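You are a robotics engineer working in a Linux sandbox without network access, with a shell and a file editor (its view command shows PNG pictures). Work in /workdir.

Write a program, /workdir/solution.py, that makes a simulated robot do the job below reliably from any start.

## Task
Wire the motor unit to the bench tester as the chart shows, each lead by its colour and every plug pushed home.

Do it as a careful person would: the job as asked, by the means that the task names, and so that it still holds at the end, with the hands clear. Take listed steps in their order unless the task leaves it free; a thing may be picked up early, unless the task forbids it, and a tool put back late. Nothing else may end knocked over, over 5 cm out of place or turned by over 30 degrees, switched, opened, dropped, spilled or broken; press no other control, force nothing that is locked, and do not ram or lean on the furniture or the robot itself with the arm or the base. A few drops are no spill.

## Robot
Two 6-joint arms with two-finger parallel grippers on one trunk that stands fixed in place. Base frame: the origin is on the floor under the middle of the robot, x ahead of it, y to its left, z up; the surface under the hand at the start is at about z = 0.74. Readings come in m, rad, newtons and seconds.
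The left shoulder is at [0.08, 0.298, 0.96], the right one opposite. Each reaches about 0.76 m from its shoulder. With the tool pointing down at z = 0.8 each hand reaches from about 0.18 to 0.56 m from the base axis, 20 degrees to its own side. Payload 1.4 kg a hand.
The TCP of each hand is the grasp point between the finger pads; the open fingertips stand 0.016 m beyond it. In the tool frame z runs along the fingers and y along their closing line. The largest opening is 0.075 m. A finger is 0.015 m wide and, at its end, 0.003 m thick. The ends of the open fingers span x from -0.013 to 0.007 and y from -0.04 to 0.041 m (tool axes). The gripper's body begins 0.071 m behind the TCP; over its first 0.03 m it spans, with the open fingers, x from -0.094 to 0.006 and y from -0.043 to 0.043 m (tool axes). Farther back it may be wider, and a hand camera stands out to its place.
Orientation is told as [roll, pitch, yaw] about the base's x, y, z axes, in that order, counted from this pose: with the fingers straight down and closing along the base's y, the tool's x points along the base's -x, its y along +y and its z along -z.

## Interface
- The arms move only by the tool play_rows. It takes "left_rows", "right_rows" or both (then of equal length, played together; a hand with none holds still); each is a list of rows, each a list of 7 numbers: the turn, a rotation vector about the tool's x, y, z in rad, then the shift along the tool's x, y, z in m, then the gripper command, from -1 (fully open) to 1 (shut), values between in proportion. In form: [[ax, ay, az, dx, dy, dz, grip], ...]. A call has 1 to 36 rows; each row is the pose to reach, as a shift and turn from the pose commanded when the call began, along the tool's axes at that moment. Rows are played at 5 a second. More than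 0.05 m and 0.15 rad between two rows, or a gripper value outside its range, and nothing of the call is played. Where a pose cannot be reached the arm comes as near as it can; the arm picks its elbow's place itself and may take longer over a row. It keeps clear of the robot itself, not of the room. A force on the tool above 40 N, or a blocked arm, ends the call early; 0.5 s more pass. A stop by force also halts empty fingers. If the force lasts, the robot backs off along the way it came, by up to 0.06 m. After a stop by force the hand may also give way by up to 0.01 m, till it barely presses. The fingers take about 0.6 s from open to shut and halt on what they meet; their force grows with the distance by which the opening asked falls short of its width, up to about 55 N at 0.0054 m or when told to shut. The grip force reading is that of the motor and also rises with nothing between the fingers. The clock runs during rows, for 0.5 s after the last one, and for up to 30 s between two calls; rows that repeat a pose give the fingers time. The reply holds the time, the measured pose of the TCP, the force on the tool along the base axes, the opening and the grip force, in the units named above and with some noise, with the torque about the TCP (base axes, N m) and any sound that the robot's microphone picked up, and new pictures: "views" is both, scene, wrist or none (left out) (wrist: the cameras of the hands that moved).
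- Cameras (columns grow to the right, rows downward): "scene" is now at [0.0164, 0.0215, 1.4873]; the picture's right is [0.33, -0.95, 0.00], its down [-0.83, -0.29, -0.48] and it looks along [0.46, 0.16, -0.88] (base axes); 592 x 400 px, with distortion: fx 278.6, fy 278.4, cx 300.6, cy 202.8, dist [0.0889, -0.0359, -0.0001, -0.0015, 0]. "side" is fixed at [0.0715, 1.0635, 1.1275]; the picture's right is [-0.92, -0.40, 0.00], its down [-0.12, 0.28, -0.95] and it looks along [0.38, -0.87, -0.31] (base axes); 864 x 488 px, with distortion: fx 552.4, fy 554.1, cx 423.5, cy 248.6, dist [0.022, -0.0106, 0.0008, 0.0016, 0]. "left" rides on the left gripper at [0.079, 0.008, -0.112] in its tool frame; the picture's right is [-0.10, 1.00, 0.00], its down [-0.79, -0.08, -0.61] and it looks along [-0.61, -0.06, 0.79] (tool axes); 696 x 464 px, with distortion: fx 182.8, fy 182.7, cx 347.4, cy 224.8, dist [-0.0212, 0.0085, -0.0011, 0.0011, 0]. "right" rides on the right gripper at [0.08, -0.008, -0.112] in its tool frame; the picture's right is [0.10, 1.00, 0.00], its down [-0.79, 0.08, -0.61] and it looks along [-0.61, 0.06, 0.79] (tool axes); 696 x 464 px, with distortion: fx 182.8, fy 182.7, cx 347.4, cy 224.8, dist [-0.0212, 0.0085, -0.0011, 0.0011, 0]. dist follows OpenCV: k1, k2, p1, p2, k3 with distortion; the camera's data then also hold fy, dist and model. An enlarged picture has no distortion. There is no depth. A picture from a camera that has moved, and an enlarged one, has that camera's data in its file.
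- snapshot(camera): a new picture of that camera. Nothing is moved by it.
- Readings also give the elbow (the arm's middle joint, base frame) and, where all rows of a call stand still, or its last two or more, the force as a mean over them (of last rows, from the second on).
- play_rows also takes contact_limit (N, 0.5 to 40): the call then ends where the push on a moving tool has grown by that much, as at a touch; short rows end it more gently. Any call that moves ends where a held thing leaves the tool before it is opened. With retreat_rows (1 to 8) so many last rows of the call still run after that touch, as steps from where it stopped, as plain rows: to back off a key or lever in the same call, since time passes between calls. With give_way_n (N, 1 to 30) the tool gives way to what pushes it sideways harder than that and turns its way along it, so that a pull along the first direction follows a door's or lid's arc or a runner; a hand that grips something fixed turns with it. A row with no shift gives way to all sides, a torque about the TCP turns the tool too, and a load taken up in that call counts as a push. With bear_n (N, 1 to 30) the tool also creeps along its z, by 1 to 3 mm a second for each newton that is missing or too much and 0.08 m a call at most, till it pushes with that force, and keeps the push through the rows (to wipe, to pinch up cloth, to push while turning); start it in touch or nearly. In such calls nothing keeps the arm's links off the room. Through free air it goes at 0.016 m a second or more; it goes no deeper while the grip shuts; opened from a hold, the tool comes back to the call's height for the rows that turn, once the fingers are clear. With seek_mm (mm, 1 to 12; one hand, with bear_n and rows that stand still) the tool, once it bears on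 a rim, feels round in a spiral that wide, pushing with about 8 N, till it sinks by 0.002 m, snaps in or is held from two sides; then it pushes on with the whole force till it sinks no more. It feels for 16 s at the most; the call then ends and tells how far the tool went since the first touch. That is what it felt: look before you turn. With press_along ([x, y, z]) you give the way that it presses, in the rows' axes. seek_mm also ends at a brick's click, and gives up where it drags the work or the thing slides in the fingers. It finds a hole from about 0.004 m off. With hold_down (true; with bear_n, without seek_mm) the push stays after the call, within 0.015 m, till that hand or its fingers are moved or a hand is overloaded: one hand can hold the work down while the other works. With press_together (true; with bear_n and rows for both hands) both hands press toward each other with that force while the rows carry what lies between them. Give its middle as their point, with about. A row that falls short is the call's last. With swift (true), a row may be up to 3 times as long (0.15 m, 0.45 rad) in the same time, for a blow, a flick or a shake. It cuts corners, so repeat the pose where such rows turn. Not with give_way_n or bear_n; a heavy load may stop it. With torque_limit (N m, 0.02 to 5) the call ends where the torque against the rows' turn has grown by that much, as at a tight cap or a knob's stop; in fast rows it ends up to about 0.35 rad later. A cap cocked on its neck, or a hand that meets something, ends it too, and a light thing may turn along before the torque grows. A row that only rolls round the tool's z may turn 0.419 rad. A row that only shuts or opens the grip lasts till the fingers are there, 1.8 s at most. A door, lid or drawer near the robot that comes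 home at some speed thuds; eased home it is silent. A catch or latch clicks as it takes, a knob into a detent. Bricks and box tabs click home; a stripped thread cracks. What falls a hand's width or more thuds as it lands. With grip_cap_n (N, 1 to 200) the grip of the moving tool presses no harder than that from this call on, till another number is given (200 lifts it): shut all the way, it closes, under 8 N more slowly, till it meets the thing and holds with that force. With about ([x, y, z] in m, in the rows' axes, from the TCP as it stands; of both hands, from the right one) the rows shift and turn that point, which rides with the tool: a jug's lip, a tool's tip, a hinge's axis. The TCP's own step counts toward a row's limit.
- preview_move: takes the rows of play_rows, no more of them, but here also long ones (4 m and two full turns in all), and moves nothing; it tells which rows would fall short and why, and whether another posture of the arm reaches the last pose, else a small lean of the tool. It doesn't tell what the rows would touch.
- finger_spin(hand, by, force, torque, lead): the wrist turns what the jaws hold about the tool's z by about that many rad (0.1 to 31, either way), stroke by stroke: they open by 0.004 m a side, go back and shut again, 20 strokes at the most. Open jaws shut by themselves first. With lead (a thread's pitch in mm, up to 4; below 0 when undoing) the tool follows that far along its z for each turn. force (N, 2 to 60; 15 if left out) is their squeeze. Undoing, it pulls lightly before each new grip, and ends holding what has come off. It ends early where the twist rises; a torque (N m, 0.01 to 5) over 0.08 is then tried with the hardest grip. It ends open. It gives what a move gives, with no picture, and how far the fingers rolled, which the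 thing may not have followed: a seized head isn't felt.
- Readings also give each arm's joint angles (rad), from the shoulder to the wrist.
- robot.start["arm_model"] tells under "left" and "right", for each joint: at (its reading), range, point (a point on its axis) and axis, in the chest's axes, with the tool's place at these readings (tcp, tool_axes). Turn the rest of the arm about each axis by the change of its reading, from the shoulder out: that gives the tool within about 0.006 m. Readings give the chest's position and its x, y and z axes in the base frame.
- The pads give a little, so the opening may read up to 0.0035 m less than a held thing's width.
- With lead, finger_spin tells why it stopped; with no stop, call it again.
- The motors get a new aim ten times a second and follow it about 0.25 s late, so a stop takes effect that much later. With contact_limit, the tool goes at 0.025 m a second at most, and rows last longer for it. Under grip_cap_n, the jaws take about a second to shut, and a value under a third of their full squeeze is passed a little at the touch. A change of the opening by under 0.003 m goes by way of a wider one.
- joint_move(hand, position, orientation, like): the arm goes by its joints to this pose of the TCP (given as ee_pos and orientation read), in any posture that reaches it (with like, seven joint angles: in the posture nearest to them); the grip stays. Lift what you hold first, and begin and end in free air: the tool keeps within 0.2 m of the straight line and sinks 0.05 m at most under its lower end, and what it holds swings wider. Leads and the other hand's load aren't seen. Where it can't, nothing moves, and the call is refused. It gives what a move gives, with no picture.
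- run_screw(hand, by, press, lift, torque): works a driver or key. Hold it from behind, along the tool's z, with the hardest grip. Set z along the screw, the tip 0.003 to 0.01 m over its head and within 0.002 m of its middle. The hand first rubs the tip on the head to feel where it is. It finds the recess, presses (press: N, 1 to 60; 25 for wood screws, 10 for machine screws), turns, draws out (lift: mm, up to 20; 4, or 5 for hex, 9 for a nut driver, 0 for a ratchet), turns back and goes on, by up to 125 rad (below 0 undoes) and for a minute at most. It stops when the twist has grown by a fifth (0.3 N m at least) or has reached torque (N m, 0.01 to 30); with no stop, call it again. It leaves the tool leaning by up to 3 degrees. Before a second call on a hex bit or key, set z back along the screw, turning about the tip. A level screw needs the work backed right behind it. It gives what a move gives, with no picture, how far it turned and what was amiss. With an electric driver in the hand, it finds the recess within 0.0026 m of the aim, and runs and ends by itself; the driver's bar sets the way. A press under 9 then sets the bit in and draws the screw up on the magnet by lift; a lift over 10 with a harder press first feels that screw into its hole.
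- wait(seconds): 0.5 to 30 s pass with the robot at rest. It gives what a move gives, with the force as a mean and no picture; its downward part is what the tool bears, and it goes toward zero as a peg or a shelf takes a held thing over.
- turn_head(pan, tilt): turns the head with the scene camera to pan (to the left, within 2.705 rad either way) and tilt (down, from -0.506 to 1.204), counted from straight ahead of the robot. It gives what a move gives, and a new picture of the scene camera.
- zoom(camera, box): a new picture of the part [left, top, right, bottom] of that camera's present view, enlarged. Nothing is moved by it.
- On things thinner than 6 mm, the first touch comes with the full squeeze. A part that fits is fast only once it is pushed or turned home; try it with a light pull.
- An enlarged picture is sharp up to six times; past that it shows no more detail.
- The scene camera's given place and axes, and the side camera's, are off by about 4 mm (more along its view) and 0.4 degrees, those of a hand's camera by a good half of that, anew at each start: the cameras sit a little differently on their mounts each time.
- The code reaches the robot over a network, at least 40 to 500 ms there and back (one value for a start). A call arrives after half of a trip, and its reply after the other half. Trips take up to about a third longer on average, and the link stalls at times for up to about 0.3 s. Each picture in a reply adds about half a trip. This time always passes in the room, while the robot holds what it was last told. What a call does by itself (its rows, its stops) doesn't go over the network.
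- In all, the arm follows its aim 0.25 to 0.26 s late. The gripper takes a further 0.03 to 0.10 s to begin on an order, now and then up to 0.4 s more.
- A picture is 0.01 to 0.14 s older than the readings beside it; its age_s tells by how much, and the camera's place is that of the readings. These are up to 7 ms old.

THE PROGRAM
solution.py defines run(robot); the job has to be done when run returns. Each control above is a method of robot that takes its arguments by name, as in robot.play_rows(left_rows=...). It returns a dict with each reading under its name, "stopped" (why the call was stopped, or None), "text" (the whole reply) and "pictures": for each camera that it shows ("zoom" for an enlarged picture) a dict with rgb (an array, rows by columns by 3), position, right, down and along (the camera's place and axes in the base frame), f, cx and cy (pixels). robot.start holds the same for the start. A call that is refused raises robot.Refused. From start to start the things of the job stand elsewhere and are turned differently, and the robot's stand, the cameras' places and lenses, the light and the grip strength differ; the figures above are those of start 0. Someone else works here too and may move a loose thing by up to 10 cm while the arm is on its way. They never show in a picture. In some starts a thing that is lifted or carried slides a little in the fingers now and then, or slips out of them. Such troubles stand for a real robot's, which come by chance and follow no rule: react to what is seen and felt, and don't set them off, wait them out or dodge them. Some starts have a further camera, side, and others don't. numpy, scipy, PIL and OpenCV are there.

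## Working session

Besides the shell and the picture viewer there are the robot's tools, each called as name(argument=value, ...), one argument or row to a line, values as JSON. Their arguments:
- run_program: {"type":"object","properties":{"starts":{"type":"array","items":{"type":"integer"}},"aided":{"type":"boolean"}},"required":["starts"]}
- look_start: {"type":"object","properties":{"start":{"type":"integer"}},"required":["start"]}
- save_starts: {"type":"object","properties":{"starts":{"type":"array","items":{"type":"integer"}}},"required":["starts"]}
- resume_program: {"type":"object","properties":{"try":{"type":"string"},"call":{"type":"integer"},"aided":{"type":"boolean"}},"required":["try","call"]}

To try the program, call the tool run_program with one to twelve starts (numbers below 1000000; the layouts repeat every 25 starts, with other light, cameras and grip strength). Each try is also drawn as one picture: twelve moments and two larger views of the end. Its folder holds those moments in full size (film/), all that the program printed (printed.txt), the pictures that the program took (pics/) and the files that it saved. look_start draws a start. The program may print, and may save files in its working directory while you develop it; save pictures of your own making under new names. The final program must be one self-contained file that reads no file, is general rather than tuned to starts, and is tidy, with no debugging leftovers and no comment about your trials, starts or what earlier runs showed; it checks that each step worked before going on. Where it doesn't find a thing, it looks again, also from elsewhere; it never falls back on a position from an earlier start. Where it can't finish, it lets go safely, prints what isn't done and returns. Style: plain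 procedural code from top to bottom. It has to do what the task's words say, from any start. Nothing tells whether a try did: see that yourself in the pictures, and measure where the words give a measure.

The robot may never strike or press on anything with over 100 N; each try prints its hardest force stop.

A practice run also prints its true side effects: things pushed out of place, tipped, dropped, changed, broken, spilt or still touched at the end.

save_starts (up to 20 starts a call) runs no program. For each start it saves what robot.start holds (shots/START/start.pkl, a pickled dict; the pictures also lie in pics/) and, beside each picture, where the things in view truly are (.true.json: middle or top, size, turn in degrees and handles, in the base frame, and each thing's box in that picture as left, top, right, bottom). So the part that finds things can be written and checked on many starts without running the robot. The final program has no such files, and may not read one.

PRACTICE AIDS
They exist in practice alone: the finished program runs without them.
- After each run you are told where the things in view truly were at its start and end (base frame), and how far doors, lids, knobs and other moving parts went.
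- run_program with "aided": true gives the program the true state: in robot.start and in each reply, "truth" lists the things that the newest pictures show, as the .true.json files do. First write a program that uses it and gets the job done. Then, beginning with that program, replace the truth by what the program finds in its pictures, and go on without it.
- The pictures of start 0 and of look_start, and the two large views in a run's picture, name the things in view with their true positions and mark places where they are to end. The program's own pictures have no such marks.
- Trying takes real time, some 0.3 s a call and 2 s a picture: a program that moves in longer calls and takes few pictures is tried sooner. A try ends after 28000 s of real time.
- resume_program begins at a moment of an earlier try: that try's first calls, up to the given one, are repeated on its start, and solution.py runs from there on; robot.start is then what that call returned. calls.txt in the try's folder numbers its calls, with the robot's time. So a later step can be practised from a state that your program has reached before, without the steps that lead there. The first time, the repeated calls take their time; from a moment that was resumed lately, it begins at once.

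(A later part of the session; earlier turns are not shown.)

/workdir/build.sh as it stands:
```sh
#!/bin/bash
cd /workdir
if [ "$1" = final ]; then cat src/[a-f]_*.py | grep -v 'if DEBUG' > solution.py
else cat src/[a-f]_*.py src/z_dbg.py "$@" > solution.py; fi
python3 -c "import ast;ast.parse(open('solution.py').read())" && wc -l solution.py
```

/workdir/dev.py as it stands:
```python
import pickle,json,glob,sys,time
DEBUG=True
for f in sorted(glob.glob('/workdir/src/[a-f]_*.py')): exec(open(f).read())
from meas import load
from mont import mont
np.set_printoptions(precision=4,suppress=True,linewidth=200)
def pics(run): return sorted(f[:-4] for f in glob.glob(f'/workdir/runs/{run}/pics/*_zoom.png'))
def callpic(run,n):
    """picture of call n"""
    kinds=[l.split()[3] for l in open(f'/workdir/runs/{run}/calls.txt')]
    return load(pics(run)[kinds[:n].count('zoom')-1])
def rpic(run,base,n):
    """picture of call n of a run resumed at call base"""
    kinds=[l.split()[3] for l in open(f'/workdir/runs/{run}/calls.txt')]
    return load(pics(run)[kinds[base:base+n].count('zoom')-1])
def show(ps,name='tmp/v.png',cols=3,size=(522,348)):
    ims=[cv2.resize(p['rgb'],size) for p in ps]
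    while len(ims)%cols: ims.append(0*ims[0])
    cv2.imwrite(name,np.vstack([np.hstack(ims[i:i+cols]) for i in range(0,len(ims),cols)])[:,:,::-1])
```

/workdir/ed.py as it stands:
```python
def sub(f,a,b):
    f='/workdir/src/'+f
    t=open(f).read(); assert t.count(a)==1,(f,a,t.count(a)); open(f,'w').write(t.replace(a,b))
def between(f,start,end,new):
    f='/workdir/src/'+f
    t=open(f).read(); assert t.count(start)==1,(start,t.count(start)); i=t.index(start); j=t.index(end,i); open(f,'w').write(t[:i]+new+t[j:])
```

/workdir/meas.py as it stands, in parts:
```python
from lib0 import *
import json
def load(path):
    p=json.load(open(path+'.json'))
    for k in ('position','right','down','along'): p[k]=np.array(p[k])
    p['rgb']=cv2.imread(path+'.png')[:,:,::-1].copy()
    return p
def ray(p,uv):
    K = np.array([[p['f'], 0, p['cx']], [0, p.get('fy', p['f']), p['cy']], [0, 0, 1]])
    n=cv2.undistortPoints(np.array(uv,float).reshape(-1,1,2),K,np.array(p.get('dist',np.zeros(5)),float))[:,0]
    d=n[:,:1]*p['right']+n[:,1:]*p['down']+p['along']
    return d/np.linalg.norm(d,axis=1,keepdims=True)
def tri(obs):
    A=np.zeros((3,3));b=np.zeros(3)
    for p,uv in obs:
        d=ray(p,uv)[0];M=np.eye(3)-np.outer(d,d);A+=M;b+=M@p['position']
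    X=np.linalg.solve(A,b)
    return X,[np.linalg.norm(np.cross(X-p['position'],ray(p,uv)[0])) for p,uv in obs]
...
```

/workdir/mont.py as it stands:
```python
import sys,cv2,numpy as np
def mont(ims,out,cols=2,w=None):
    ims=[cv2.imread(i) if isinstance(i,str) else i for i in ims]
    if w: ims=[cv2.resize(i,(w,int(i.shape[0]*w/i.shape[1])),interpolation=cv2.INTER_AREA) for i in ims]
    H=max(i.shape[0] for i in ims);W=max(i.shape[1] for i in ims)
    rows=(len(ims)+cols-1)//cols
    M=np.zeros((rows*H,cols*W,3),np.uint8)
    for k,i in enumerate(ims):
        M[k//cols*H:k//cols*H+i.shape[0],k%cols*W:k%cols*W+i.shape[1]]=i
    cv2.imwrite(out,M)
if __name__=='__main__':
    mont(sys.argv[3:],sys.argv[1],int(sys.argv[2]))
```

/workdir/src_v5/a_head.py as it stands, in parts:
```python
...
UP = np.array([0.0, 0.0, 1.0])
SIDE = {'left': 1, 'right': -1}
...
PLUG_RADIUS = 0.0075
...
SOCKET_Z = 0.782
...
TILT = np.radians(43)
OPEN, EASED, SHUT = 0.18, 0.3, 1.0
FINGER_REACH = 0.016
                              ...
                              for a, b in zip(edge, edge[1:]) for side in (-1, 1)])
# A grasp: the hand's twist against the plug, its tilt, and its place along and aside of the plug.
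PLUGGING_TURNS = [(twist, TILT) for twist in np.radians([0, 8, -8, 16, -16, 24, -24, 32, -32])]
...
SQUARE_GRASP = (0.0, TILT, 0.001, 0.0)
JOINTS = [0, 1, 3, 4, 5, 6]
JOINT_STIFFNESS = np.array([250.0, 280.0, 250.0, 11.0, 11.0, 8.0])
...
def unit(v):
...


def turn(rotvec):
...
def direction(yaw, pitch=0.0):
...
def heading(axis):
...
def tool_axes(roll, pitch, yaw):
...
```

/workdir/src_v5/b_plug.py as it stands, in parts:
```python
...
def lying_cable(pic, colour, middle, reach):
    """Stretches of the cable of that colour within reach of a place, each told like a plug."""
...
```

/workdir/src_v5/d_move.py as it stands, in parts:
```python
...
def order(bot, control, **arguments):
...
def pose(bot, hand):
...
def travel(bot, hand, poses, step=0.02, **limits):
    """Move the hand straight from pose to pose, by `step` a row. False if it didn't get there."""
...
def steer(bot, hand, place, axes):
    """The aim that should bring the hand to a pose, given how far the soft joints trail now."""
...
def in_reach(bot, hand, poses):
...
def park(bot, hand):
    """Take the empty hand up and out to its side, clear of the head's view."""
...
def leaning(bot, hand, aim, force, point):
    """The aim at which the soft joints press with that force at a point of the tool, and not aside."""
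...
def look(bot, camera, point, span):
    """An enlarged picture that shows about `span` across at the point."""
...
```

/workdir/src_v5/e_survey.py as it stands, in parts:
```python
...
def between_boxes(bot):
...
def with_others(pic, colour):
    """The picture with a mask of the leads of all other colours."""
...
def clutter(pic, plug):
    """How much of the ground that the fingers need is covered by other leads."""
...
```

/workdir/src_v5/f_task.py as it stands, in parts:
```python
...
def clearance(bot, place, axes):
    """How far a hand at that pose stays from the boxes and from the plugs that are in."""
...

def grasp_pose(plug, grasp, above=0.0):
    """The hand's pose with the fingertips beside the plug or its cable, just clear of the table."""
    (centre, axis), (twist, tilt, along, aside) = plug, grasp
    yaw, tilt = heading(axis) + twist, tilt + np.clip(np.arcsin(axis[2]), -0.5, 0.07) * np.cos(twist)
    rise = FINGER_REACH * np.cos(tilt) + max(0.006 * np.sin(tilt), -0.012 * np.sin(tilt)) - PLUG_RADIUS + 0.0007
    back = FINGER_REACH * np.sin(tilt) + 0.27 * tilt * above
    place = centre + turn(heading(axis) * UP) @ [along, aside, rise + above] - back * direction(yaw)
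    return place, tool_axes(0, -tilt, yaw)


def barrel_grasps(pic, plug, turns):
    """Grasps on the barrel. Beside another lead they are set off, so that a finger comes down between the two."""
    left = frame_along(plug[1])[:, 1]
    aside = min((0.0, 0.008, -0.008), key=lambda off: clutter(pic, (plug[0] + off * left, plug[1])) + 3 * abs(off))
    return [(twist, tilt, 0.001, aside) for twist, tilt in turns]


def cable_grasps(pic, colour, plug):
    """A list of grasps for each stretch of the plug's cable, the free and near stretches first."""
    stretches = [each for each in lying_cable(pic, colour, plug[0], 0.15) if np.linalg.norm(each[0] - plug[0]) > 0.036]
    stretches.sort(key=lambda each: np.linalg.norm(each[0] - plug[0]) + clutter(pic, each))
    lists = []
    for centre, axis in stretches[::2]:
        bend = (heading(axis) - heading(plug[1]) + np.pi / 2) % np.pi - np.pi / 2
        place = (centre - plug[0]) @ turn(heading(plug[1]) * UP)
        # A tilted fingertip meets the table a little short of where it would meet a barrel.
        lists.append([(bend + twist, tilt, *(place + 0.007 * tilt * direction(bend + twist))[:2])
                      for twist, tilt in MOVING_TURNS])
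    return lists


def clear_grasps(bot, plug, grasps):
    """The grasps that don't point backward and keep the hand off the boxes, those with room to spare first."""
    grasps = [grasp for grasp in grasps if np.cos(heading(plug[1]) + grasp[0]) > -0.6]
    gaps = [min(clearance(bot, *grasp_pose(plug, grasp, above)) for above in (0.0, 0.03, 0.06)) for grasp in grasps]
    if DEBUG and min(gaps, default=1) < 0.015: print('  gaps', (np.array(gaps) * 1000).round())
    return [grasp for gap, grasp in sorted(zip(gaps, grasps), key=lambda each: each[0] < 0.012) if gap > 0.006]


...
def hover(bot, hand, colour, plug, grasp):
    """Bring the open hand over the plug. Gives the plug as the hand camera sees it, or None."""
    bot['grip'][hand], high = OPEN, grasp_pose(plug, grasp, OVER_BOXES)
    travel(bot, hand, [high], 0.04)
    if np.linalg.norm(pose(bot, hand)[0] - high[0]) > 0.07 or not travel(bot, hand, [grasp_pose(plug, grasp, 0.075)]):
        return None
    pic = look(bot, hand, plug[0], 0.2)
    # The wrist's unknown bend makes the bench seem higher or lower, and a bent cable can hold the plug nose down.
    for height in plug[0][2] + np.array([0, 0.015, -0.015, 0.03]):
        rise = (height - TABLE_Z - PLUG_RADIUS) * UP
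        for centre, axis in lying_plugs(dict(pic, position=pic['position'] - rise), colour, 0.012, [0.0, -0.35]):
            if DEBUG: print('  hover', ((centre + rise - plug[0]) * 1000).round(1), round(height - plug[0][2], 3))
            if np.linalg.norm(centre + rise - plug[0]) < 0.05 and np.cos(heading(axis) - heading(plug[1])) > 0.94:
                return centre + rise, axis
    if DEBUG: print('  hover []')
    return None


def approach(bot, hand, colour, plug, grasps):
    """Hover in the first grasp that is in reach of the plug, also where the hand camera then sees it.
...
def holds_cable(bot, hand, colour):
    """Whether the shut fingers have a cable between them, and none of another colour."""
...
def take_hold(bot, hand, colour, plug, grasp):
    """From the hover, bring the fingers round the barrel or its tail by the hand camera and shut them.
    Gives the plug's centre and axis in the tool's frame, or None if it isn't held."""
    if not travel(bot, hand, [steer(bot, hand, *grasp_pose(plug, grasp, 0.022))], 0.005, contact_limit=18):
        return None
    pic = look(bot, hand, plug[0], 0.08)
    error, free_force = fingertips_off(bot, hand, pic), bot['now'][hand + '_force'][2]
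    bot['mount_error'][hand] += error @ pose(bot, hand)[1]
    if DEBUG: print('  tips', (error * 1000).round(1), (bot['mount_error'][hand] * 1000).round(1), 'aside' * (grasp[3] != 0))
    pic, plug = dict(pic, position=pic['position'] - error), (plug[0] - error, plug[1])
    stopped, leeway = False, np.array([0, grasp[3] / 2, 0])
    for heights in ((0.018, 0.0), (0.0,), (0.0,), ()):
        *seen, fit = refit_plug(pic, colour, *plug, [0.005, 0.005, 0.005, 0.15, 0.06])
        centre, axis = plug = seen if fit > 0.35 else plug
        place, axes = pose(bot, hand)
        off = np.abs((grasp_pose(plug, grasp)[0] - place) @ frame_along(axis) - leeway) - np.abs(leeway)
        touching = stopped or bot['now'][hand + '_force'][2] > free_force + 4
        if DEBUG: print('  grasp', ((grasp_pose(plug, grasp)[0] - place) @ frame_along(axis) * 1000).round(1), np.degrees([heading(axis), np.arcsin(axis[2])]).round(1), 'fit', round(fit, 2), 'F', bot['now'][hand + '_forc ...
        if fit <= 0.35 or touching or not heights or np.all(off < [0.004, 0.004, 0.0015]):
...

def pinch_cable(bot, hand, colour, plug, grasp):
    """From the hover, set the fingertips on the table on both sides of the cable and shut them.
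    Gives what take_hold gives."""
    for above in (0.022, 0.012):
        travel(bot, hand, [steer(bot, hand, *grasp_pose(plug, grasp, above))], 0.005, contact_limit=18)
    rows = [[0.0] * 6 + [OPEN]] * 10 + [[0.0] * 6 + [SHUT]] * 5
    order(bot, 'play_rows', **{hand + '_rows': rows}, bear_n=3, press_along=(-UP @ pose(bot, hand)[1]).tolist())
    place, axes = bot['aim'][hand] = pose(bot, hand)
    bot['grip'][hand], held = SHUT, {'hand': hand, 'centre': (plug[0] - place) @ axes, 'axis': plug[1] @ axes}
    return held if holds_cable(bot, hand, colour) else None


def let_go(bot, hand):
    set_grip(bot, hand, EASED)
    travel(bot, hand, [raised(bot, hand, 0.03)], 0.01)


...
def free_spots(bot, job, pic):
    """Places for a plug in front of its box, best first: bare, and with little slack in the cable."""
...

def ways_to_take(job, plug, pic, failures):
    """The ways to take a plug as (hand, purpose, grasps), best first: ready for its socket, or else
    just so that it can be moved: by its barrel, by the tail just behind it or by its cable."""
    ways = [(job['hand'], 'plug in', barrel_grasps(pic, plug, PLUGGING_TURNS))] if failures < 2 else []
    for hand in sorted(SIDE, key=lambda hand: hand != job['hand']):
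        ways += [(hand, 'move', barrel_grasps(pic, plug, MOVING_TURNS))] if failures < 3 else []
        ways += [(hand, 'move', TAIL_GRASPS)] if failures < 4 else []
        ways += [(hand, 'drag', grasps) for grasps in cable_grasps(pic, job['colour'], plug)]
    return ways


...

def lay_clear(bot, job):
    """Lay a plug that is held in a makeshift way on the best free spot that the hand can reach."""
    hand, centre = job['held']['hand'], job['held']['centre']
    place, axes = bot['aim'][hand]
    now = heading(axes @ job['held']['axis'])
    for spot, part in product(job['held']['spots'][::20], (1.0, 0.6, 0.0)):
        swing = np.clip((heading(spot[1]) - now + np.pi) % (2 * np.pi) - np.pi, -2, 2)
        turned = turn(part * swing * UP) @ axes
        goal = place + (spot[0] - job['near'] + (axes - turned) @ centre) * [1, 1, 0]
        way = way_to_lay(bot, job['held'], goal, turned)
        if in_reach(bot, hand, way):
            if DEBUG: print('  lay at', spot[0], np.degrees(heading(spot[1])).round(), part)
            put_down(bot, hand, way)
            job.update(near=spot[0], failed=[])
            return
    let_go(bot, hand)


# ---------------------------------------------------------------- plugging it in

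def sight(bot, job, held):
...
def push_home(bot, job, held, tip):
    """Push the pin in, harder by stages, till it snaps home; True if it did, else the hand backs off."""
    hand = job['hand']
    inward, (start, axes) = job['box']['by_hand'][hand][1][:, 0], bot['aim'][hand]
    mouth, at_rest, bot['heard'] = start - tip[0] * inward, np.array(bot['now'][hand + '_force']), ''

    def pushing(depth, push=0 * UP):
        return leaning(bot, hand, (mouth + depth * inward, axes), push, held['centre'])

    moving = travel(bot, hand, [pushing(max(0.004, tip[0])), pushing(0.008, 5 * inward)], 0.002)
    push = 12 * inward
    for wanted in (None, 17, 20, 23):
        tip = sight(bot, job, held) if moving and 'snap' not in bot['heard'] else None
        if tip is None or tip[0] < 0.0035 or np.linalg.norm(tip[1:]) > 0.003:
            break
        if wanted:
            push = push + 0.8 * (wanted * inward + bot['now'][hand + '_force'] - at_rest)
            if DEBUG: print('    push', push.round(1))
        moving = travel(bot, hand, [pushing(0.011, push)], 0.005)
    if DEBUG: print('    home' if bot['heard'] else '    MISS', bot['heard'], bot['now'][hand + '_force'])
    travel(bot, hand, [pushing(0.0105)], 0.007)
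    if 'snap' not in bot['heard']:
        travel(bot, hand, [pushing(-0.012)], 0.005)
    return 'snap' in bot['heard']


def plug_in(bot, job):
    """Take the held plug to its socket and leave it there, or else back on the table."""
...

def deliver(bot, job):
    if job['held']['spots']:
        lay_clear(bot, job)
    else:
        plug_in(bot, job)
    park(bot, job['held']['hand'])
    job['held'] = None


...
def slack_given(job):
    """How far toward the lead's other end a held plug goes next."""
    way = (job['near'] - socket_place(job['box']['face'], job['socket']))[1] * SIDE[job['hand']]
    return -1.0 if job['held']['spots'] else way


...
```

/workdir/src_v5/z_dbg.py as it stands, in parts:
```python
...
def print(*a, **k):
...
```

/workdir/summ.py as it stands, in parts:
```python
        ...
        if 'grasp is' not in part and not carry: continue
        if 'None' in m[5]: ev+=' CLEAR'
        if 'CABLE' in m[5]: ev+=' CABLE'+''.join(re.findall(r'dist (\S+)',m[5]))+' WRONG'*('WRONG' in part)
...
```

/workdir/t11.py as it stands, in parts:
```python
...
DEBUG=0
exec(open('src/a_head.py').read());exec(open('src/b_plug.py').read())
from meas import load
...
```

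View /workdir/tmp/v.png

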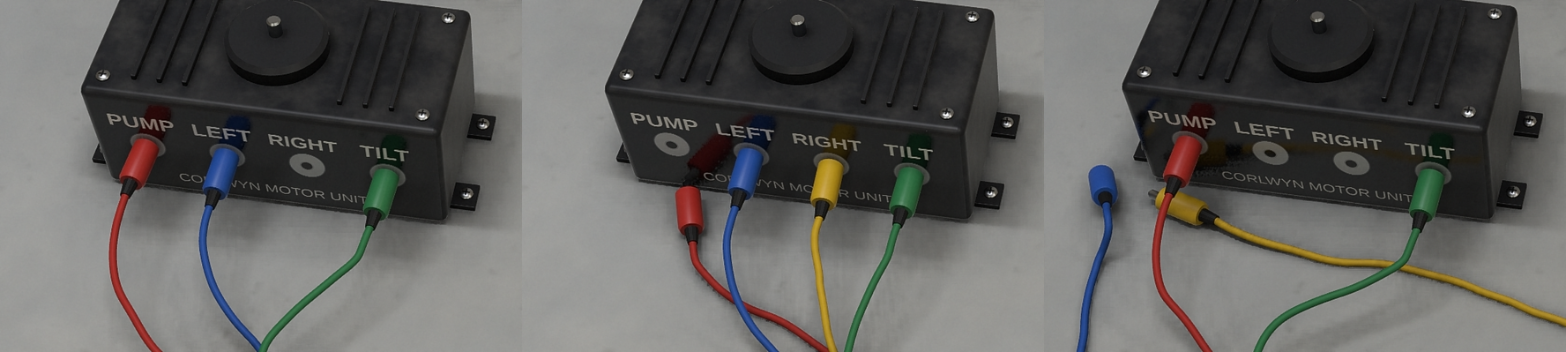

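```bash
cd /workdir && python3 - <<'E'
exec(open('ed.py').read())
sub('f_task.py',"""    travel(bot, hand, [pushing(0.0105)], 0.007)
""","""    if moving and 'snap' in bot['heard']:
        # The snap comes a little short of the stop.
        travel(bot, hand, [pushing(0.011, push + np.clip(21 - np.linalg.norm(push), 0, 5) * inward)], 0.005)
        if DEBUG: print('    seated', bot['now'][hand + '_force'])
    travel(bot, hand, [pushing(0.0105)], 0.007)
""")
between('a_head.py','# A grasp: the hand','JOINTS = ','''# A grasp: the hand's twist against the plug, its tilt, its lean to one side, and its place along and aside.
PLUGGING_TURNS = [(twist, TILT, 0.0) for twist in np.radians([0, 8, -8, 16, -16, 24, -24, 32, -32])]
MOVING_TURNS = [(twist + flip, tilt, 0.0) for twist in np.radians([0, 12, -12, 23, -23, 32, -32])
                for tilt in (0.3, 0.0, TILT, -0.3, -0.15) for flip in (0.0, np.pi)]
LEANING_TURNS = [(twist, tilt, lean) for lean in (0.25, -0.25, 0.35, -0.35) for twist, tilt, _ in MOVING_TURNS
                 if abs(tilt) < TILT]
TAIL_GRASPS = [(twist, TILT, 0.0, -0.034, 0.0) for twist in (0.0, 0.4, -0.4, 0.8, -0.8)]
CABLE_GRASPS = [(*turns, 0.0, 0.0) for turns in MOVING_TURNS]
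SQUARE_GRASP = (0.0, TILT, 0.0, 0.001, 0.0)
''')
between('f_task.py','def grasp_pose','def barrel_grasps','''def grasp_pose(plug, grasp, above=0.0):
    """The hand's pose with the fingertips beside the plug or its cable, just clear of the table."""
    (centre, axis), (twist, tilt, lean, along, aside) = plug, grasp
    yaw, tilt = heading(axis) + twist, tilt + np.clip(np.arcsin(axis[2]), -0.5, 0.07) * np.cos(twist)
    rise = FINGER_REACH * np.cos(tilt) + max(0.006 * np.sin(tilt), -0.012 * np.sin(tilt)) - PLUG_RADIUS + 0.0007
    back, leant = FINGER_REACH * np.sin(tilt) + 0.27 * tilt * above, turn(lean * direction(yaw))
    place = centre + turn(heading(axis) * UP) @ [along, aside, above] - back * direction(yaw)
    return place + (rise + 0.008 * abs(lean)) * leant @ UP, leant @ tool_axes(0, -tilt, yaw)


''')
sub('f_task.py',"return [(twist, tilt, 0.001, aside) for twist, tilt in turns]","return [(*each, 0.001, aside) for each in turns]")
between('f_task.py','def cable_grasps','def clear_grasps','''def bare_stretches(bot, colour, plug):
    """Stretches of the plug's cable that no other lead comes near, the nearest first."""
    pic = with_others(look(bot, 'scene', (plug[0] + between_boxes(bot) - [0.1, 0, 0]) / 2, 0.65), colour)
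    stretches = [each for each in lying_cable(pic, colour, plug[0], 0.4)
                 if np.linalg.norm(each[0] - plug[0]) > 0.05 and clutter(pic, each) < 0.005]
    return sorted(stretches, key=lambda each: np.linalg.norm(each[0] - plug[0]))[::2]


''')
sub('f_task.py','''    """Bring the open hand over the plug. Gives the plug as the hand camera sees it, or None."""''',
'''    """Bring the open hand over the plug or stretch of cable. Gives it as the hand camera sees it, or None."""''')
sub('f_task.py',"""    pic = look(bot, hand, plug[0], 0.2)
""","""    pic = look(bot, hand, plug[0], 0.2)
    if grasp in CABLE_GRASPS:
        stretches = [(centre, plug[1]) for centre, _ in lying_cable(pic, colour, plug[0], 0.04)]
        if DEBUG: print('  hover cable', [((each[0] - plug[0]) * 1000).round()[:2] for each in stretches])
        return min(stretches, key=lambda each: np.linalg.norm(each[0] - plug[0]), default=None)
""")
sub('f_task.py',"np.array([0, grasp[3] / 2, 0])","np.array([0, grasp[4] / 2, 0])")
sub('f_task.py',"'aside' * (grasp[3] != 0)","'aside' * (grasp[4] != 0)")
between('f_task.py','def pinch_cable','def let_go','''def pinch_cable(bot, hand, colour, stretch, grasp):
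    """From the hover, set the fingertips on the table on both sides of the cable and shut them.
    Gives the hold as take_hold does, or None."""
    for above in (0.022, 0.012):
        travel(bot, hand, [steer(bot, hand, *grasp_pose(stretch, grasp, above))], 0.005, contact_limit=18)
    rows = [[0.0] * 6 + [OPEN]] * 10 + [[0.0] * 6 + [SHUT]] * 5
    order(bot, 'play_rows', **{hand + '_rows': rows}, bear_n=3, press_along=(-UP @ pose(bot, hand)[1]).tolist())
    bot['aim'][hand], bot['grip'][hand] = pose(bot, hand), SHUT
    return {'hand': hand} if holds_cable(bot, hand, colour) else None


''')
between('f_task.py','def ways_to_take','def lay_clear','''def ways_to_take(bot, job, plug, pic, failures):
    """The ways to take a plug as (hand, purpose, target, grasps), best first: ready for its socket, or else
    just so that it can be moved, by its barrel or the tail behind that, or pulled out by its cable."""
    if failures < 2:
        yield job['hand'], 'plug in', plug, barrel_grasps(pic, plug, PLUGGING_TURNS)
    for hand in sorted(SIDE, key=lambda hand: hand != job['hand']):
        if failures < 3:
            yield hand, 'move', plug, barrel_grasps(pic, plug, MOVING_TURNS)
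            yield hand, 'move', plug, barrel_grasps(pic, plug, LEANING_TURNS)
        if failures < 4:
            yield hand, 'move', plug, TAIL_GRASPS
    for stretch in bare_stretches(bot, job['colour'], plug):
        for hand in sorted(SIDE, key=lambda hand: SIDE[hand] * (plug[0] - 2 * stretch[0])[1]):
            yield hand, 'pull', stretch, CABLE_GRASPS


def pick_up(bot, job, plug, pic):
    """Make one try for the plug, in the best way that can be done and hasn't failed at this place."""
    failed = [way for place, way in job['failed'] if np.linalg.norm(place - plug[0]) < 0.01]
    busy = [each['held']['hand'] for each in bot['jobs'] if each['held']]
    for hand, purpose, target, grasps in ways_to_take(bot, job, plug, pic, len(failed)):
        if hand in busy:
            continue
        untried = [grasp for grasp in grasps if not any(
            np.allclose([*grasp, *target[0]], each, 0, [0.1] * 3 + [0.015] * 5) for each in failed)]
        if DEBUG: print('=== %.0f s' % bot['now']['time'], job['name'], job['colour'], 'try', job['tries'], {'plug in': '', 'move': 'None' + ' LEAN' * (grasps[0][2] != 0), 'pull': 'CABLE dist %.3f' % np.linalg.norm(target[0] - plug[0])}[purpose], hand, target[0])
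        grasp, seen = approach(bot, hand, job['colour'], target, untried)
        if grasp is None:
            park(bot, hand)
            continue
        held = seen and (pinch_cable if purpose == 'pull' else take_hold)(bot, hand, job['colour'], seen, grasp)
        if DEBUG: print('  width', bot['now'][hand + '_grip_width'], bot['now'][hand + '_grip_force'], bot['now'][hand + '_force'], 'WRONG' * (not held))
        if held:
            job['held'] = dict(held, purpose=purpose, pic=pic)
        else:
            job['failed'].append((plug[0], [*grasp, *target[0]]))
            let_go(bot, hand)
            park(bot, hand)
        return
    job['failed'] = []


''')
sub('f_task.py',"product(job['held']['spots'][::20], (1.0, 0.6, 0.0))","product(free_spots(bot, job, job['held']['pic'])[::20], (1.0, 0.6, 0.0))")
sub('f_task.py','''# ---------------------------------------------------------------- plugging it in
''','''def pull_out(bot, job):
    """Draw a plug over the table by its cable, if possible as far as where the hand found room."""
    hand = job['held']['hand']
    place, axes = bot['aim'][hand]
    away = (place - job['near']) * [1, 1, 0]
    for part, swing in product((1.0, 0.7, 0.4), (0.5, 0.25, 0.0, 0.9)):
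        move = part * turn(swing * np.sign(away[1]) * UP) @ (away + 0.03 * unit(away))
        way = [(place + share * move + 0.03 * UP, axes) for share in (0.0, 0.5, 1.0)] + [(place + move, axes)]
        on_table = (place + move)[0] > between_boxes(bot)[0] - 0.2
        if on_table and min(clearance(bot, *each) for each in way[1:]) > 0.015 and in_reach(bot, hand, way):
            if DEBUG: print('  pull by', move, part, swing)
            if travel(bot, hand, way[:-1], 0.005, contact_limit=14):
                travel(bot, hand, way[-1:], 0.005, contact_limit=12)
            job['near'] = job['near'] + part * away
            break
    let_go(bot, hand)


# ---------------------------------------------------------------- plugging it in
''')
between('f_task.py','def deliver',"    park(bot, job['held']['hand'])",'''def deliver(bot, job):
    if job['held']['purpose'] == 'plug in':
        plug_in(bot, job)
    elif job['held']['purpose'] == 'move':
        lay_clear(bot, job)
    else:
        pull_out(bot, job)
''')
sub('f_task.py',"return -1.0 if job['held']['spots'] else way","return way if job['held']['purpose'] == 'plug in' else -1.0")
sub('f_task.py',"    if DEBUG and min(gaps, default=1) < 0.015: print('  gaps', (np.array(gaps) * 1000).round())","    if DEBUG and min(gaps, default=1) < 0.015: print('  gaps', np.sort(np.array(gaps) * 1000).round()[::-1][:12])")
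E
sed -i "s/if 'None' in m\[5\]: ev+=' CLEAR'/if 'None' in m[5]: ev+=' CLEAR'+' LEAN'*('LEAN' in m[5])/" summ.py
grep -n "spots'\]" src/f_task.py; sed -n '/^def free_spots/,/^def ways_to_take/p' src/f_task.py
cat > tmp/g1.py <<'E'
exec(open('dev.py').read())
DEBUG=False
def mk(ins):
    T={'face':(np.array([0.461,-0.17,SOCKET_Z]),np.eye(3)),'height':0.112}
    M={'face':(np.array([0.461,0.31,SOCKET_Z]),np.eye(3)),'height':0.088}
    return {'boxes':{'t':T,'m':M},'jobs':[{'state':'home','box':T,'socket':k} for k in ins]}
for plug in [((0.428,-0.264),-64),((0.427,-0.25),-72),((0.422,-0.252),-71),((0.4166,-0.2417),-69),((0.435,-0.24),-85),((0.43,-0.22),-80)]:
    p=(np.array([*plug[0],0.7475]),direction(np.radians(plug[1])))
    for ins in ([0,1,2],):
        bot=mk(ins); t=time.time()
        g=clear_grasps(bot,p,[(*e,0.001,0) for e in LEANING_TURNS])
        print(plug,ins,len(g),[(round(np.degrees(x[0])),round(x[1],2),x[2],round(1000*min(clearance(bot,*grasp_pose(p,x,a)) for a in (0,.03,.06)))) for x in g][:7],round(time.time()-t,2))
E
python3 tmp/g1.py
```

```text
def free_spots(bot, job, pic):
    """Places for a plug in front of its box, best first: bare, and with little slack in the cable."""
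    side, face, other = SIDE[job['hand']], job['box']['face'], other_end(bot, job)
    anchor = other['near'] if other['held'] else socket_place(other['box']['face'], other['socket'])
    tied = other['held'] or other['state'] != 'out'

    def cost(spot):
        span = np.linalg.norm(spot[0] - anchor)
        cramped = clearance(bot, *grasp_pose(spot, SQUARE_GRASP)) < 0.02
        return (3 * clutter(pic, spot) + cramped + bool(tied and span > LEAD_SPAN) - 0.5 * span
                + 0.5 * abs(face[0][0] - 0.1 - spot[0][0]))

    return sorted([(np.array([face[0][0] - x, face[0][1] + y * side, TABLE_Z + PLUG_RADIUS]), direction(yaw * side))
                   for x in np.arange(0.06, 0.16, 0.015) for y in np.arange(-0.1, 0.2, 0.015)
                   for yaw in (0.7, 1.0)], key=cost)


def ways_to_take(bot, job, plug, pic, failures):
((0.428, -0.264), -64) [0, 1, 2] 37 [(-12, 0.3, 0.35, 14), (-23, 0.3, 0.35, 14), (-23, 0.0, 0.35, 13), (-23, -0.3, 0.35, 13), (-23, -0.15, 0.35, 13), (-32, 0.0, 0.35, 13), (-32, -0.3, 0.35, 15)] 0.11
((0.427, -0.25), -72) [0, 1, 2] 30 [(-32, -0.3, 0.25, 13), (0, 0.3, 0.35, 13), (-12, 0.3, 0.35, 15), (-12, 0.0, 0.35, 14), (-12, -0.3, 0.35, 12), (-12, -0.15, 0.35, 13), (-23, 0.3, 0.35, 13)] 0.11
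((0.422, -0.252), -71) [0, 1, 2] 44 [(-12, 0.3, 0.25, 14), (-23, 0.0, 0.25, 13), (-23, -0.3, 0.25, 15), (-23, -0.15, 0.25, 14), (-32, 0.0, 0.25, 13), (-32, -0.3, 0.25, 18), (-32, -0.15, 0.25, 16)] 0.12
((0.4166, -0.2417), -69) [0, 1, 2] 46 [(-12, 0.3, 0.25, 17), (-12, 0.0, 0.25, 13), (-12, -0.3, 0.25, 12), (-12, -0.15, 0.25, 13), (-23, 0.3, 0.25, 17), (-23, 0.0, 0.25, 19), (-23, -0.3, 0.25, 19)] 0.12
((0.435, -0.24), -85) [0, 1, 2] 12 [(-23, -0.3, 0.25, 7), (-32, -0.3, 0.25, 7), (0, 0.3, 0.35, 7), (-12, 0.0, 0.35, 6), (-12, -0.3, 0.35, 8), (-12, -0.15, 0.35, 7), (-23, -0.3, 0.35, 8)] 0.11
((0.43, -0.22), -80) [0, 1, 2] 15 [(-12, -0.3, 0.35, 12), (-12, -0.15, 0.35, 12), (-23, -0.3, 0.35, 13), (-12, -0.15, 0.25, 6), (-23, -0.3, 0.25, 10), (-23, -0.15, 0.25, 8), (-32, -0.3, 0.25, 11)] 0.11
```

```bash
cd /workdir && grep -m1 "found tester yellow" runs/034_start1016/log.txt; grep -m1 "found tester yellow" runs/034_start1041/log.txt; sed -n 205,216p runs/034_start1016/calls.txt; python3 mkresume.py 034_start1016 && ./build.sh resume_run.py
```

```text
  #209 found tester yellow [ 0.4223 -0.2521  0.7475] -71.0 clutter 0.0
  #184 found tester yellow [ 0.4168 -0.2417  0.7475] -69.0 clutter 0.0
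205 387.8 s play_rows
206 389.4 s play_rows
207 391.2 s play_rows
208 395.7 s play_rows
209 396.1 s zoom
210 398.0 s zoom
211 399.3 s zoom
212 400.6 s zoom
213 402.0 s zoom
214 402.8 s zoom
215 403.5 s zoom
216 404.7 s zoom
{'motor unit': array([0.4585, 0.3076, 0.7806]), 'tester': array([ 0.4584, -0.1727,  0.7843])}
1300 solution.py
```

resume_program(
  try="034_start1016",
  call=208,
)

```text
start 1016: the program ran to its end; ended at 485 s after 52 calls; force stops 1, the hardest at 40 N; side effects: none; picture: runs/035_start1016/film.png
truly, at the start (base frame, m): red lead middle [0.354, 0.07, 0.743]; red plug middle [0.383, 0.443, 0.747], turned -28.0 degrees; red plug middle [0.383, -0.303, 0.747], turned -152.0 degrees; blue lead middle [0.221, 0.025, 0.743]; blue plug middle [0.253, 0.398, 0.747], turned -28.0 degrees; blue plug middle [0.248, -0.348, 0.747], turned -152.0 degrees; yellow lead middle [0.415, 0.11, 0.743]; yellow plug middle [0.459, 0.482, 0.747], turned -30.0 degrees; yellow plug middle [0.428, -0.264, 0.747], turned -154.0 degrees; green lead middle [0.308, 0.07, 0.743]; green plug middle [0.337, 0.443, 0.747], turned -28.0 degrees; green plug middle [0.337, -0.303, 0.747], turned -152.0 degrees
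truly, at the end (base frame, m): red lead middle [0.343, 0.088, 0.753]; red plug middle [0.452, 0.382, 0.782], turned -91.0 degrees; red plug middle [0.451, -0.194, 0.782], turned -89.0 degrees; blue lead middle [0.292, 0.091, 0.753]; blue plug middle [0.452, 0.334, 0.782], turned -91.0 degrees; blue plug middle [0.452, -0.098, 0.782], turned -90.0 degrees; yellow lead middle [0.33, 0.014, 0.753]; yellow plug middle [0.452, 0.286, 0.781], turned -91.0 degrees; yellow plug middle [0.451, -0.243, 0.782], turned -89.0 degrees; green lead middle [0.281, 0.075, 0.753]; green plug middle [0.452, 0.238, 0.782], turned -90.0 degrees; green plug middle [0.452, -0.146, 0.781], turned -91.0 degrees; outlet guard middle [0.305, 0.67, 0.77], turned -90.0 degrees; new impeller middle [0.43, 0.64, 0.752], turned -80.0 degrees
All four leads are wired as the chart shows.
```

```bash
cd /workdir && r=$(ls -d runs/035*); cut -c1-190 $r/log.txt | grep -v "face \|check\|      held" | head -70
```

```text
  #7 found tester yellow [ 0.4223 -0.2521  0.7475] -71.0 clutter 0.0
=== 403 s tester yellow try 1  right [ 0.4223 -0.2521  0.7475]
  gaps [0. 0. 0. 0. 0. 0. 0. 0. 0.]
=== 403 s tester yellow try 1 None right [ 0.4223 -0.2521  0.7475]
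  gaps [2. 1. 0. 0. 0. 0. 0. 0. 0. 0. 0. 0.]
=== 403 s tester yellow try 1 None LEAN right [ 0.4223 -0.2521  0.7475]
  gaps [18. 18. 18. 18. 17. 17. 17. 16. 16. 16. 16. 15.]
  grasp is right [-0.401 -0.3    0.25   0.001  0.   ]
  #11   hover [ 2.   7.2 -2.6] 0.0
  #14   tips [-0.3  3.   2.2] [ 3.5 -0.  -1.5] 
  grasp [  3.3   2.  -23.8] [-71.4   0.9] fit 0.88 F [1.9, -0.9, 0.7]
  #16   grasp [-0.3 -0.1 -1.3] [-71.4   0.4] fit 0.87 F [-2.5, 0.3, 5.0]
  width 0.013 60.1 [-2.6, -0.3, 2.2] 
  lay at [ 0.3534 -0.3727  0.7475] -40.0 1.0
  #24 found tester yellow [ 0.3572 -0.3694  0.7475] -53.0 clutter 0.0
=== 436 s tester yellow try 2  right [ 0.3572 -0.3694  0.7475]
  grasp is right [0.    0.75  0.    0.001 0.   ]
  #28   hover [ 2.3  0.9 -2.3] 0.0
  #31   tips [0. 0. 0.] [ 3.5 -0.  -1.5] 
  grasp [  6.2   2.1 -23.1] [-53.   -0.5] fit 0.9 F [-1.8, -0.4, 2.8]
  #33   grasp [ 0.5  1.5 -0.5] [-53.   -0.2] fit 0.86 F [-1.8, 1.1, 2.5]
  width 0.0127 59.7 [1.3, 1.0, 1.7] 
=== 454 s tester yellow try 2 carry
    tip [-52.3  -3.    7.7] [-2.1  0.7]
    tip [-8.3  0.3  1.5] [-0.   0.9]
    tip [-3.6 -0.1  0.2] [ 0. -0.]
  ! 41 play_rows heard: snap
    home heard: snap [-10.2, -0.4, 7.8]
  ! 42 play_rows stopped in row 16 (right hand): the force on the tool passed its limit at 40 N (the readings are from after the stop); the commanded pose is now the measured one
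    seated [-1.2, 1.1, 2.8]
All four leads are wired as the chart shows.
```

```bash
cd /workdir && python3 - <<'E'
exec(open('ed.py').read())
sub('f_task.py',"""        travel(bot, hand, [pushing(0.011, push + np.clip(21 - np.linalg.norm(push), 0, 5) * inward)], 0.005)
""","""        more = np.clip(17 - np.linalg.norm(bot['now'][hand + '_force'] - at_rest), 0, 5)
        travel(bot, hand, [leaning(bot, hand, bot['aim'][hand], more * inward, held['centre'])], 0.005)
""")
sub('f_task.py',"print('    seated', bot['now']","print('    seated', round(more, 1), bot['now']")
E
cat > tmp/nolean.py <<'E'
LEANING_TURNS = [(0.0, 0.0, 0.001)]
E
./build.sh resume_run.py tmp/nolean.py
```

```text
1302 solution.py
```

resume_program(
  try="034_start1016",
  call=208,
)

```text
start 1016: the program ran to its end; ended at 885 s after 288 calls; force stops 0; side effects: none; picture: runs/036_start1016/film.png
truly, at the start (base frame, m): red lead middle [0.354, 0.07, 0.743]; red plug middle [0.383, 0.443, 0.747], turned -28.0 degrees; red plug middle [0.383, -0.303, 0.747], turned -152.0 degrees; blue lead middle [0.221, 0.025, 0.743]; blue plug middle [0.253, 0.398, 0.747], turned -28.0 degrees; blue plug middle [0.248, -0.348, 0.747], turned -152.0 degrees; yellow lead middle [0.415, 0.11, 0.743]; yellow plug middle [0.459, 0.482, 0.747], turned -30.0 degrees; yellow plug middle [0.428, -0.264, 0.747], turned -154.0 degrees; green lead middle [0.308, 0.07, 0.743]; green plug middle [0.337, 0.443, 0.747], turned -28.0 degrees; green plug middle [0.337, -0.303, 0.747], turned -152.0 degrees
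truly, at the end (base frame, m): red lead middle [0.336, 0.084, 0.75]; red plug middle [0.452, 0.382, 0.782], turned -91.0 degrees; red plug middle [0.45, -0.193, 0.78], turned -94.0 degrees; blue lead middle [0.332, 0.035, 0.75]; blue plug middle [0.452, 0.334, 0.782], turned -90.0 degrees; blue plug middle [0.419, -0.168, 0.749], turned -54.0 degrees; yellow lead middle [0.333, 0.028, 0.756]; yellow plug middle [0.452, 0.286, 0.781], turned -91.0 degrees; yellow plug middle [0.452, -0.242, 0.782], turned -90.0 degrees; green lead middle [0.28, 0.069, 0.752]; green plug middle [0.452, 0.238, 0.782], turned -91.0 degrees; green plug middle [0.451, -0.146, 0.781], turned -90.0 degrees; outlet guard middle [0.305, 0.67, 0.77], turned -90.0 degrees; new impeller middle [0.43, 0.64, 0.752], turned -80.0 degrees
Not done: the blue plug is not home in socket 1 from the left of the tester
```

```bash
cd /workdir && r=$(ls -d runs/036*); cut -c1-190 $r/log.txt | grep -v "face \|check\|      held" | head -120
```

```text
  #7 found tester yellow [ 0.4223 -0.2521  0.7475] -71.0 clutter 0.0
=== 403 s tester yellow try 1  right [ 0.4223 -0.2521  0.7475]
  gaps [0. 0. 0. 0. 0. 0. 0. 0. 0.]
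=== 403 s tester yellow try 1 None right [ 0.4223 -0.2521  0.7475]
  gaps [2. 1. 0. 0. 0. 0. 0. 0. 0. 0. 0. 0.]
=== 403 s tester yellow try 1 None LEAN right [ 0.4223 -0.2521  0.7475]
  gaps [0.]
=== 403 s tester yellow try 1 None right [ 0.4223 -0.2521  0.7475]
  gaps [0. 0. 0. 0. 0.]
=== 403 s tester yellow try 1 None left [ 0.4223 -0.2521  0.7475]
  gaps [2. 1. 0. 0. 0. 0. 0. 0. 0. 0. 0. 0.]
=== 403 s tester yellow try 1 None LEAN left [ 0.4223 -0.2521  0.7475]
  gaps [0.]
=== 403 s tester yellow try 1 None left [ 0.4223 -0.2521  0.7475]
  gaps [0. 0. 0. 0. 0.]
  #8 === 403 s tester yellow try 1 CABLE dist 0.180 left [ 0.4314 -0.0719  0.7475]
  gaps [4. 1. 1. 0. 0. 0. 0. 0. 0. 0. 0. 0.]
=== 403 s tester yellow try 1 CABLE dist 0.180 right [ 0.4314 -0.0719  0.7475]
  gaps [4. 1. 1. 0. 0. 0. 0. 0. 0. 0. 0. 0.]
=== 403 s tester yellow try 1 CABLE dist 0.195 left [ 0.436  -0.0574  0.7475]
  gaps [9. 8. 6. 6. 4. 3. 2. 0. 0. 0. 0. 0.]
  ! 9 preview_move left hand would fall short: row 1, 2, 3, 4, 5, 6, 7, 8, 9, 10, 11, 12, 13 (row 1: joint 6 at its end (1 is at the shoulder); short by 0.106 m and 0.105 rad; no clear postu
  ! 10 preview_move left hand would fall short: row 1, 2, 3, 4, 5, 6, 7, 8, 9, 10, 11, 12, 13 (row 1: joint 6 at its end (1 is at the shoulder); short by 0.138 m and 0.105 rad; no clear post
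  ! 11 preview_move left hand would fall short: row 1, 2, 3, 4, 5, 6, 7, 8, 9, 10, 11, 12, 13 (row 1: joint 6 at its end (1 is at the shoulder); short by 0.174 m and 0.192 rad; no clear post
  ! 12 preview_move left hand would fall short: row 1, 2, 3, 4, 5, 6, 7, 8, 9, 10, 11, 12, 13 (row 1: joint 6 at its end (1 is at the shoulder); short by 0.201 m and 0.175 rad; no clear post
=== 403 s tester yellow try 1 CABLE dist 0.195 right [ 0.436  -0.0574  0.7475]
  gaps [9. 8. 6. 6. 4. 3. 2. 0. 0. 0. 0. 0.]
  ! 13 preview_move right hand would fall short: row 1, 2, 8, 10 (row 1: joint 4 at its end (1 is at the shoulder); short by 0.069 m and 0.279 rad; another posture of the arm reaches the las
  ! 14 preview_move right hand would fall short: row 1 (row 1: joint 4 at its end (1 is at the shoulder); short by 0.013 m and 0.052 rad; another posture of the arm reaches the last pose)
  ! 15 preview_move right hand would fall short: row 1, 2, 3, 4, 5, 6, 7, 8 (row 1: joint 4 at its end (1 is at the shoulder); short by 0.038 m and 0.157 rad; another posture of the arm reac
  ! 16 preview_move right hand would fall short: row 2, 3, 4, 5, 6, 7, 8 (row 2: joint 6 at its end (1 is at the shoulder); short by 0.037 m and 2.985 rad; another posture of the arm reaches
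=== 403 s tester yellow try 1 CABLE dist 0.206 left [ 0.4392 -0.0469  0.7475]
  gaps [16. 16. 14. 10. 10.  9.  8.  8.  8.  8.  5.  5.]
  ! 17 preview_move left hand would fall short: row 1, 2, 3, 4, 5, 6, 7 (row 1: joint 6 at its end (1 is at the shoulder); short by 0.013 m and 0.017 rad; another posture of the arm reaches 
  ! 18 preview_move left hand would fall short: row 1, 2, 3, 4, 5, 6, 7, 8, 9, 10, 11, 12, 13 (row 1: joint 6 at its end (1 is at the shoulder); short by 0.124 m and 0.122 rad; no clear post
  ! 19 preview_move left hand would fall short: row 1, 2, 3, 4, 5, 6, 7, 8, 9, 10, 11, 12, 13 (row 1: joint 6 at its end (1 is at the shoulder); short by 0.185 m and 0.192 rad; no clear post
  grasp is left [ 0.  -0.3  0.   0.   0. ]
  #23   hover cable [array([ -0., -27.]), array([  0., -24.]), array([  3., -13.]), array([ 6., -2.]), array([ 8., 10.]), array([ 9., 23.]), array([ 8., 12.]), array([ 9., 23.])]
  #28   pinch [0.6, 1.8, 7.4] 0.0
  width 0.0028 60.5 [0.6, 1.8, 7.4] 
  pull by [-0.1678  0.1699  0.    ] 1.0 0.9
  #36 found tester yellow [ 0.337  -0.0961  0.7475] -67.0 clutter 0.148
=== 453 s tester yellow try 2  right [ 0.337  -0.0961  0.7475]
  ! 37 preview_move right hand would fall short: row 1, 2, 3, 4, 5, 6, 7, 8, 9, 10, 11, 12, 13 (row 1: joint 6 at its end (1 is at the shoulder); short by 0.117 m and 0.087 rad; no clear pos
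  ! 38 preview_move right hand would fall short: row 1, 8, 9, 10, 11, 12, 13 (row 1: joint 6 at its end (1 is at the shoulder); short by 0.036 m and 0.035 rad; no clear posture reaches the l
  ! 39 preview_move right hand would fall short: row 1, 2, 3, 4, 5, 6, 7, 8, 9, 10, 11, 12, 13 (row 1: joint 6 at its end (1 is at the shoulder); short by 0.159 m and 0.122 rad; no clear pos
  grasp is right [0.279 0.75  0.    0.001 0.   ]
  #43   hover [ 7.3 -4.4  2.6] 0.0
  #46   tips [-2.6  2.6  0.4] [ 3.1  0.2 -1.9] 
  grasp [  1.8   1.5 -25.1] [-60.7 -12.7] fit 0.51 F [-1.2, 1.2, 2.0]
  #48   grasp [-2.9 -5.8 -4.8] [-66.1   0.1] fit 0.73 F [-1.4, -1.5, 10.6]
  width 0.0121 60.0 [-1.5, 1.5, 13.1] 
=== 474 s tester yellow try 2 carry
  ! 50 play_rows heard: pop, thud
  #54 found tester yellow [ 0.3891 -0.24    0.7476] -15.0 clutter 0.096
=== 486 s tester yellow try 3  right [ 0.3891 -0.24    0.7476]
  grasp is right [0.    0.75  0.    0.001 0.   ]
  #58   hover [ 5.8  0.1 -4.2] 0.0
  #61   tips [0. 0. 0.] [ 3.1  0.2 -1.9] 
  grasp [  7.3   2.7 -21.2] [-16.7  -1.5] fit 0.76 F [-2.2, -1.5, 3.2]
  #63   grasp [-1.6 -0.1 -1.7] [-16.9  -1.1] fit 0.73 F [-0.9, 0.6, 2.6]
  #65   grasp [-2.1 -1.4  0.5] [-16.9   2.5] fit 0.85 F [-1.9, -0.4, 7.3]
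  width 0.0127 59.8 [-0.4, -0.8, 4.7] 
=== 505 s tester yellow try 3 carry
    tip [-53.6  -1.8   5.3] [-1.6 -2.2]
    tip [-10.6  -1.    0.7] [0.  0.2]
    tip [-1.5 -0.3  0.6] [ 0.  -0.1]
    tip [ 5.8 -0.4  0.5] [ 0.2 -0.1]
  ! 75 play_rows heard: snap
    home heard: snap [-22.5, -3.1, 9.1]
    seated 0.0 [-22.3, -2.5, 10.1]
  #83 found tester blue [ 0.4292 -0.1674  0.7477] 41.0 clutter 0.029
=== 537 s tester blue try 1  right [ 0.4292 -0.1674  0.7477]
  gaps [0. 0. 0. 0. 0. 0. 0. 0. 0.]
=== 537 s tester blue try 1 None right [ 0.4292 -0.1674  0.7477]
  gaps [0. 0. 0. 0. 0. 0. 0. 0. 0. 0. 0. 0.]
=== 537 s tester blue try 1 None LEAN right [ 0.4292 -0.1674  0.7477]
  gaps [0.]
=== 537 s tester blue try 1 None right [ 0.4292 -0.1674  0.7477]
  gaps [10.  7.  0.  0.  0.]
  grasp is right [-0.4    0.75   0.    -0.034  0.   ]
  #87   hover [-9.4 16.  34.4] 0.015
  #90   tips [1.  0.5 0.1] [ 2.3  0.3 -1.2] 
  grasp [-11.1  -5.8 -19.9] [51.3 15.9] fit 0.69 F [-3.7, -1.5, 1.3]
  #92   grasp [ 3.3 -1.2 -1.1] [51.4 16.1] fit 0.64 F [-1.3, -1.3, 2.8]
  #94   pinch [-2.1, 0.1, 1.7] 0.0
  width 0.0 45.7 [-2.1, 0.1, 1.7] WRONG
  #98 found tester blue [ 0.4292 -0.1674  0.7477] 41.0 clutter 0.034
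=== 566 s tester blue try 2  right [ 0.4292 -0.1674  0.7477]
  gaps [0. 0. 0. 0. 0. 0. 0. 0. 0.]
=== 566 s tester blue try 2 None right [ 0.4292 -0.1674  0.7477]
  gaps [0. 0. 0. 0. 0. 0. 0. 0. 0. 0. 0. 0.]
=== 566 s tester blue try 2 None LEAN right [ 0.4292 -0.1674  0.7477]
  gaps [0.]
=== 566 s tester blue try 2 None right [ 0.4292 -0.1674  0.7477]
  gaps [10.  0.  0.  0.]
  grasp is right [-0.8    0.75   0.    -0.034  0.   ]
  #102   hover [-11.7  12.7  34.8] 0.015
  #105   tips [-0.4 -0.1 -0. ] [ 2.6  0.1 -1.5] 
  grasp [ -8.7 -13.4 -18.3] [51.  15.7] fit 0.74 F [2.0, -0.2, -0.7]
  #107   grasp [-0.4 -0.8 -2.6] [51.1 16. ] fit 0.55 F [-0.5, 1.6, 3.0]
  #109   grasp [ 0.5 -0.7 -0.1] [51.2 16.1] fit 0.43 F [-1.7, 1.3, 2.0]
  #111   pinch [-3.1, -0.2, 1.3] 0.0
  width 0.0 45.7 [-3.1, -0.2, 1.3] WRONG
  #115 found tester blue [ 0.4292 -0.1675  0.7477] 41.0 clutter 0.033
=== 596 s tester blue try 3 None right [ 0.4292 -0.1675  0.7477]
  gaps [0. 0. 0. 0. 0. 0. 0. 0. 0. 0. 0. 0.]
=== 596 s tester blue try 3 None LEAN right [ 0.4292 -0.1675  0.7477]
  gaps [0.]
=== 596 s tester blue try 3 None right [ 0.4292 -0.1675  0.7477]
  gaps [0. 0. 0.]
=== 596 s tester blue try 3 None left [ 0.4292 -0.1675  0.7477]
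  gaps [0. 0. 0. 0. 0. 0. 0. 0. 0. 0. 0. 0.]
=== 596 s tester blue try 3 None LEAN left [ 0.4292 -0.1675  0.7477]
  gaps [0.]
=== 596 s tester blue try 3 None left [ 0.4292 -0.1675  0.7477]
  gaps [0. 0. 0.]
  #116 === 596 s tester blue try 3 CABLE dist 0.111 right [ 0.3361 -0.2277  0.7475]
  gaps [77. 73. 69. 64. 60. 58. 58. 58. 54. 53. 50. 48.]
  grasp is right [3.142 0.3   0.    0.    0.   ]
```

```bash
cd /workdir && cat > tmp/s3.py <<'E'
exec(open('dev.py').read())
run,base=sys.argv[1],int(sys.argv[2])
ps=[]
for n in map(int,sys.argv[3:]):
    p=rpic(run,base+4,n); p['rgb']=cv2.putText(np.ascontiguousarray(p['rgb']),str(n),(10,40),0,1.2,(255,0,255),3); ps.append(p)
show(ps,cols=3,size=(522,352))
E
python3 tmp/s3.py 036_start1016 208 8 23 36 43 48 54 83 87 116; python3 summ.py 036 | cut -c1-900
```

```text
036_start1016 <Ty 403s CABLE0.206 w0.0028> <Ty 453s Fz11> Ty0(474s pop*1 thud*1 NOSNAP) Ty4 <Tb 537s CLEAR w0.0> <Tb 566s CLEAR w0.0> <Tb 596s CABLE0.111 w0.0026> <Tb 627s CLEAR w0.0022> <Tb 653s CLEAR nohover w0.0311> <Tb 669s CLEAR w0.0034> <Tb 704s CLEAR w0.0029> <Tb 736s CLEAR w0.0036> <Tb 762s CABLE0.101 w0.0017> <Tb 794s CABLE0.105 w0.0022> <Tb 824s CABLE0.098 w0.0024> <Tb 854s CABLE0.096 w0.0028> | min -1.6 lue plug is not home in socket 1 from the left of the tester
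```

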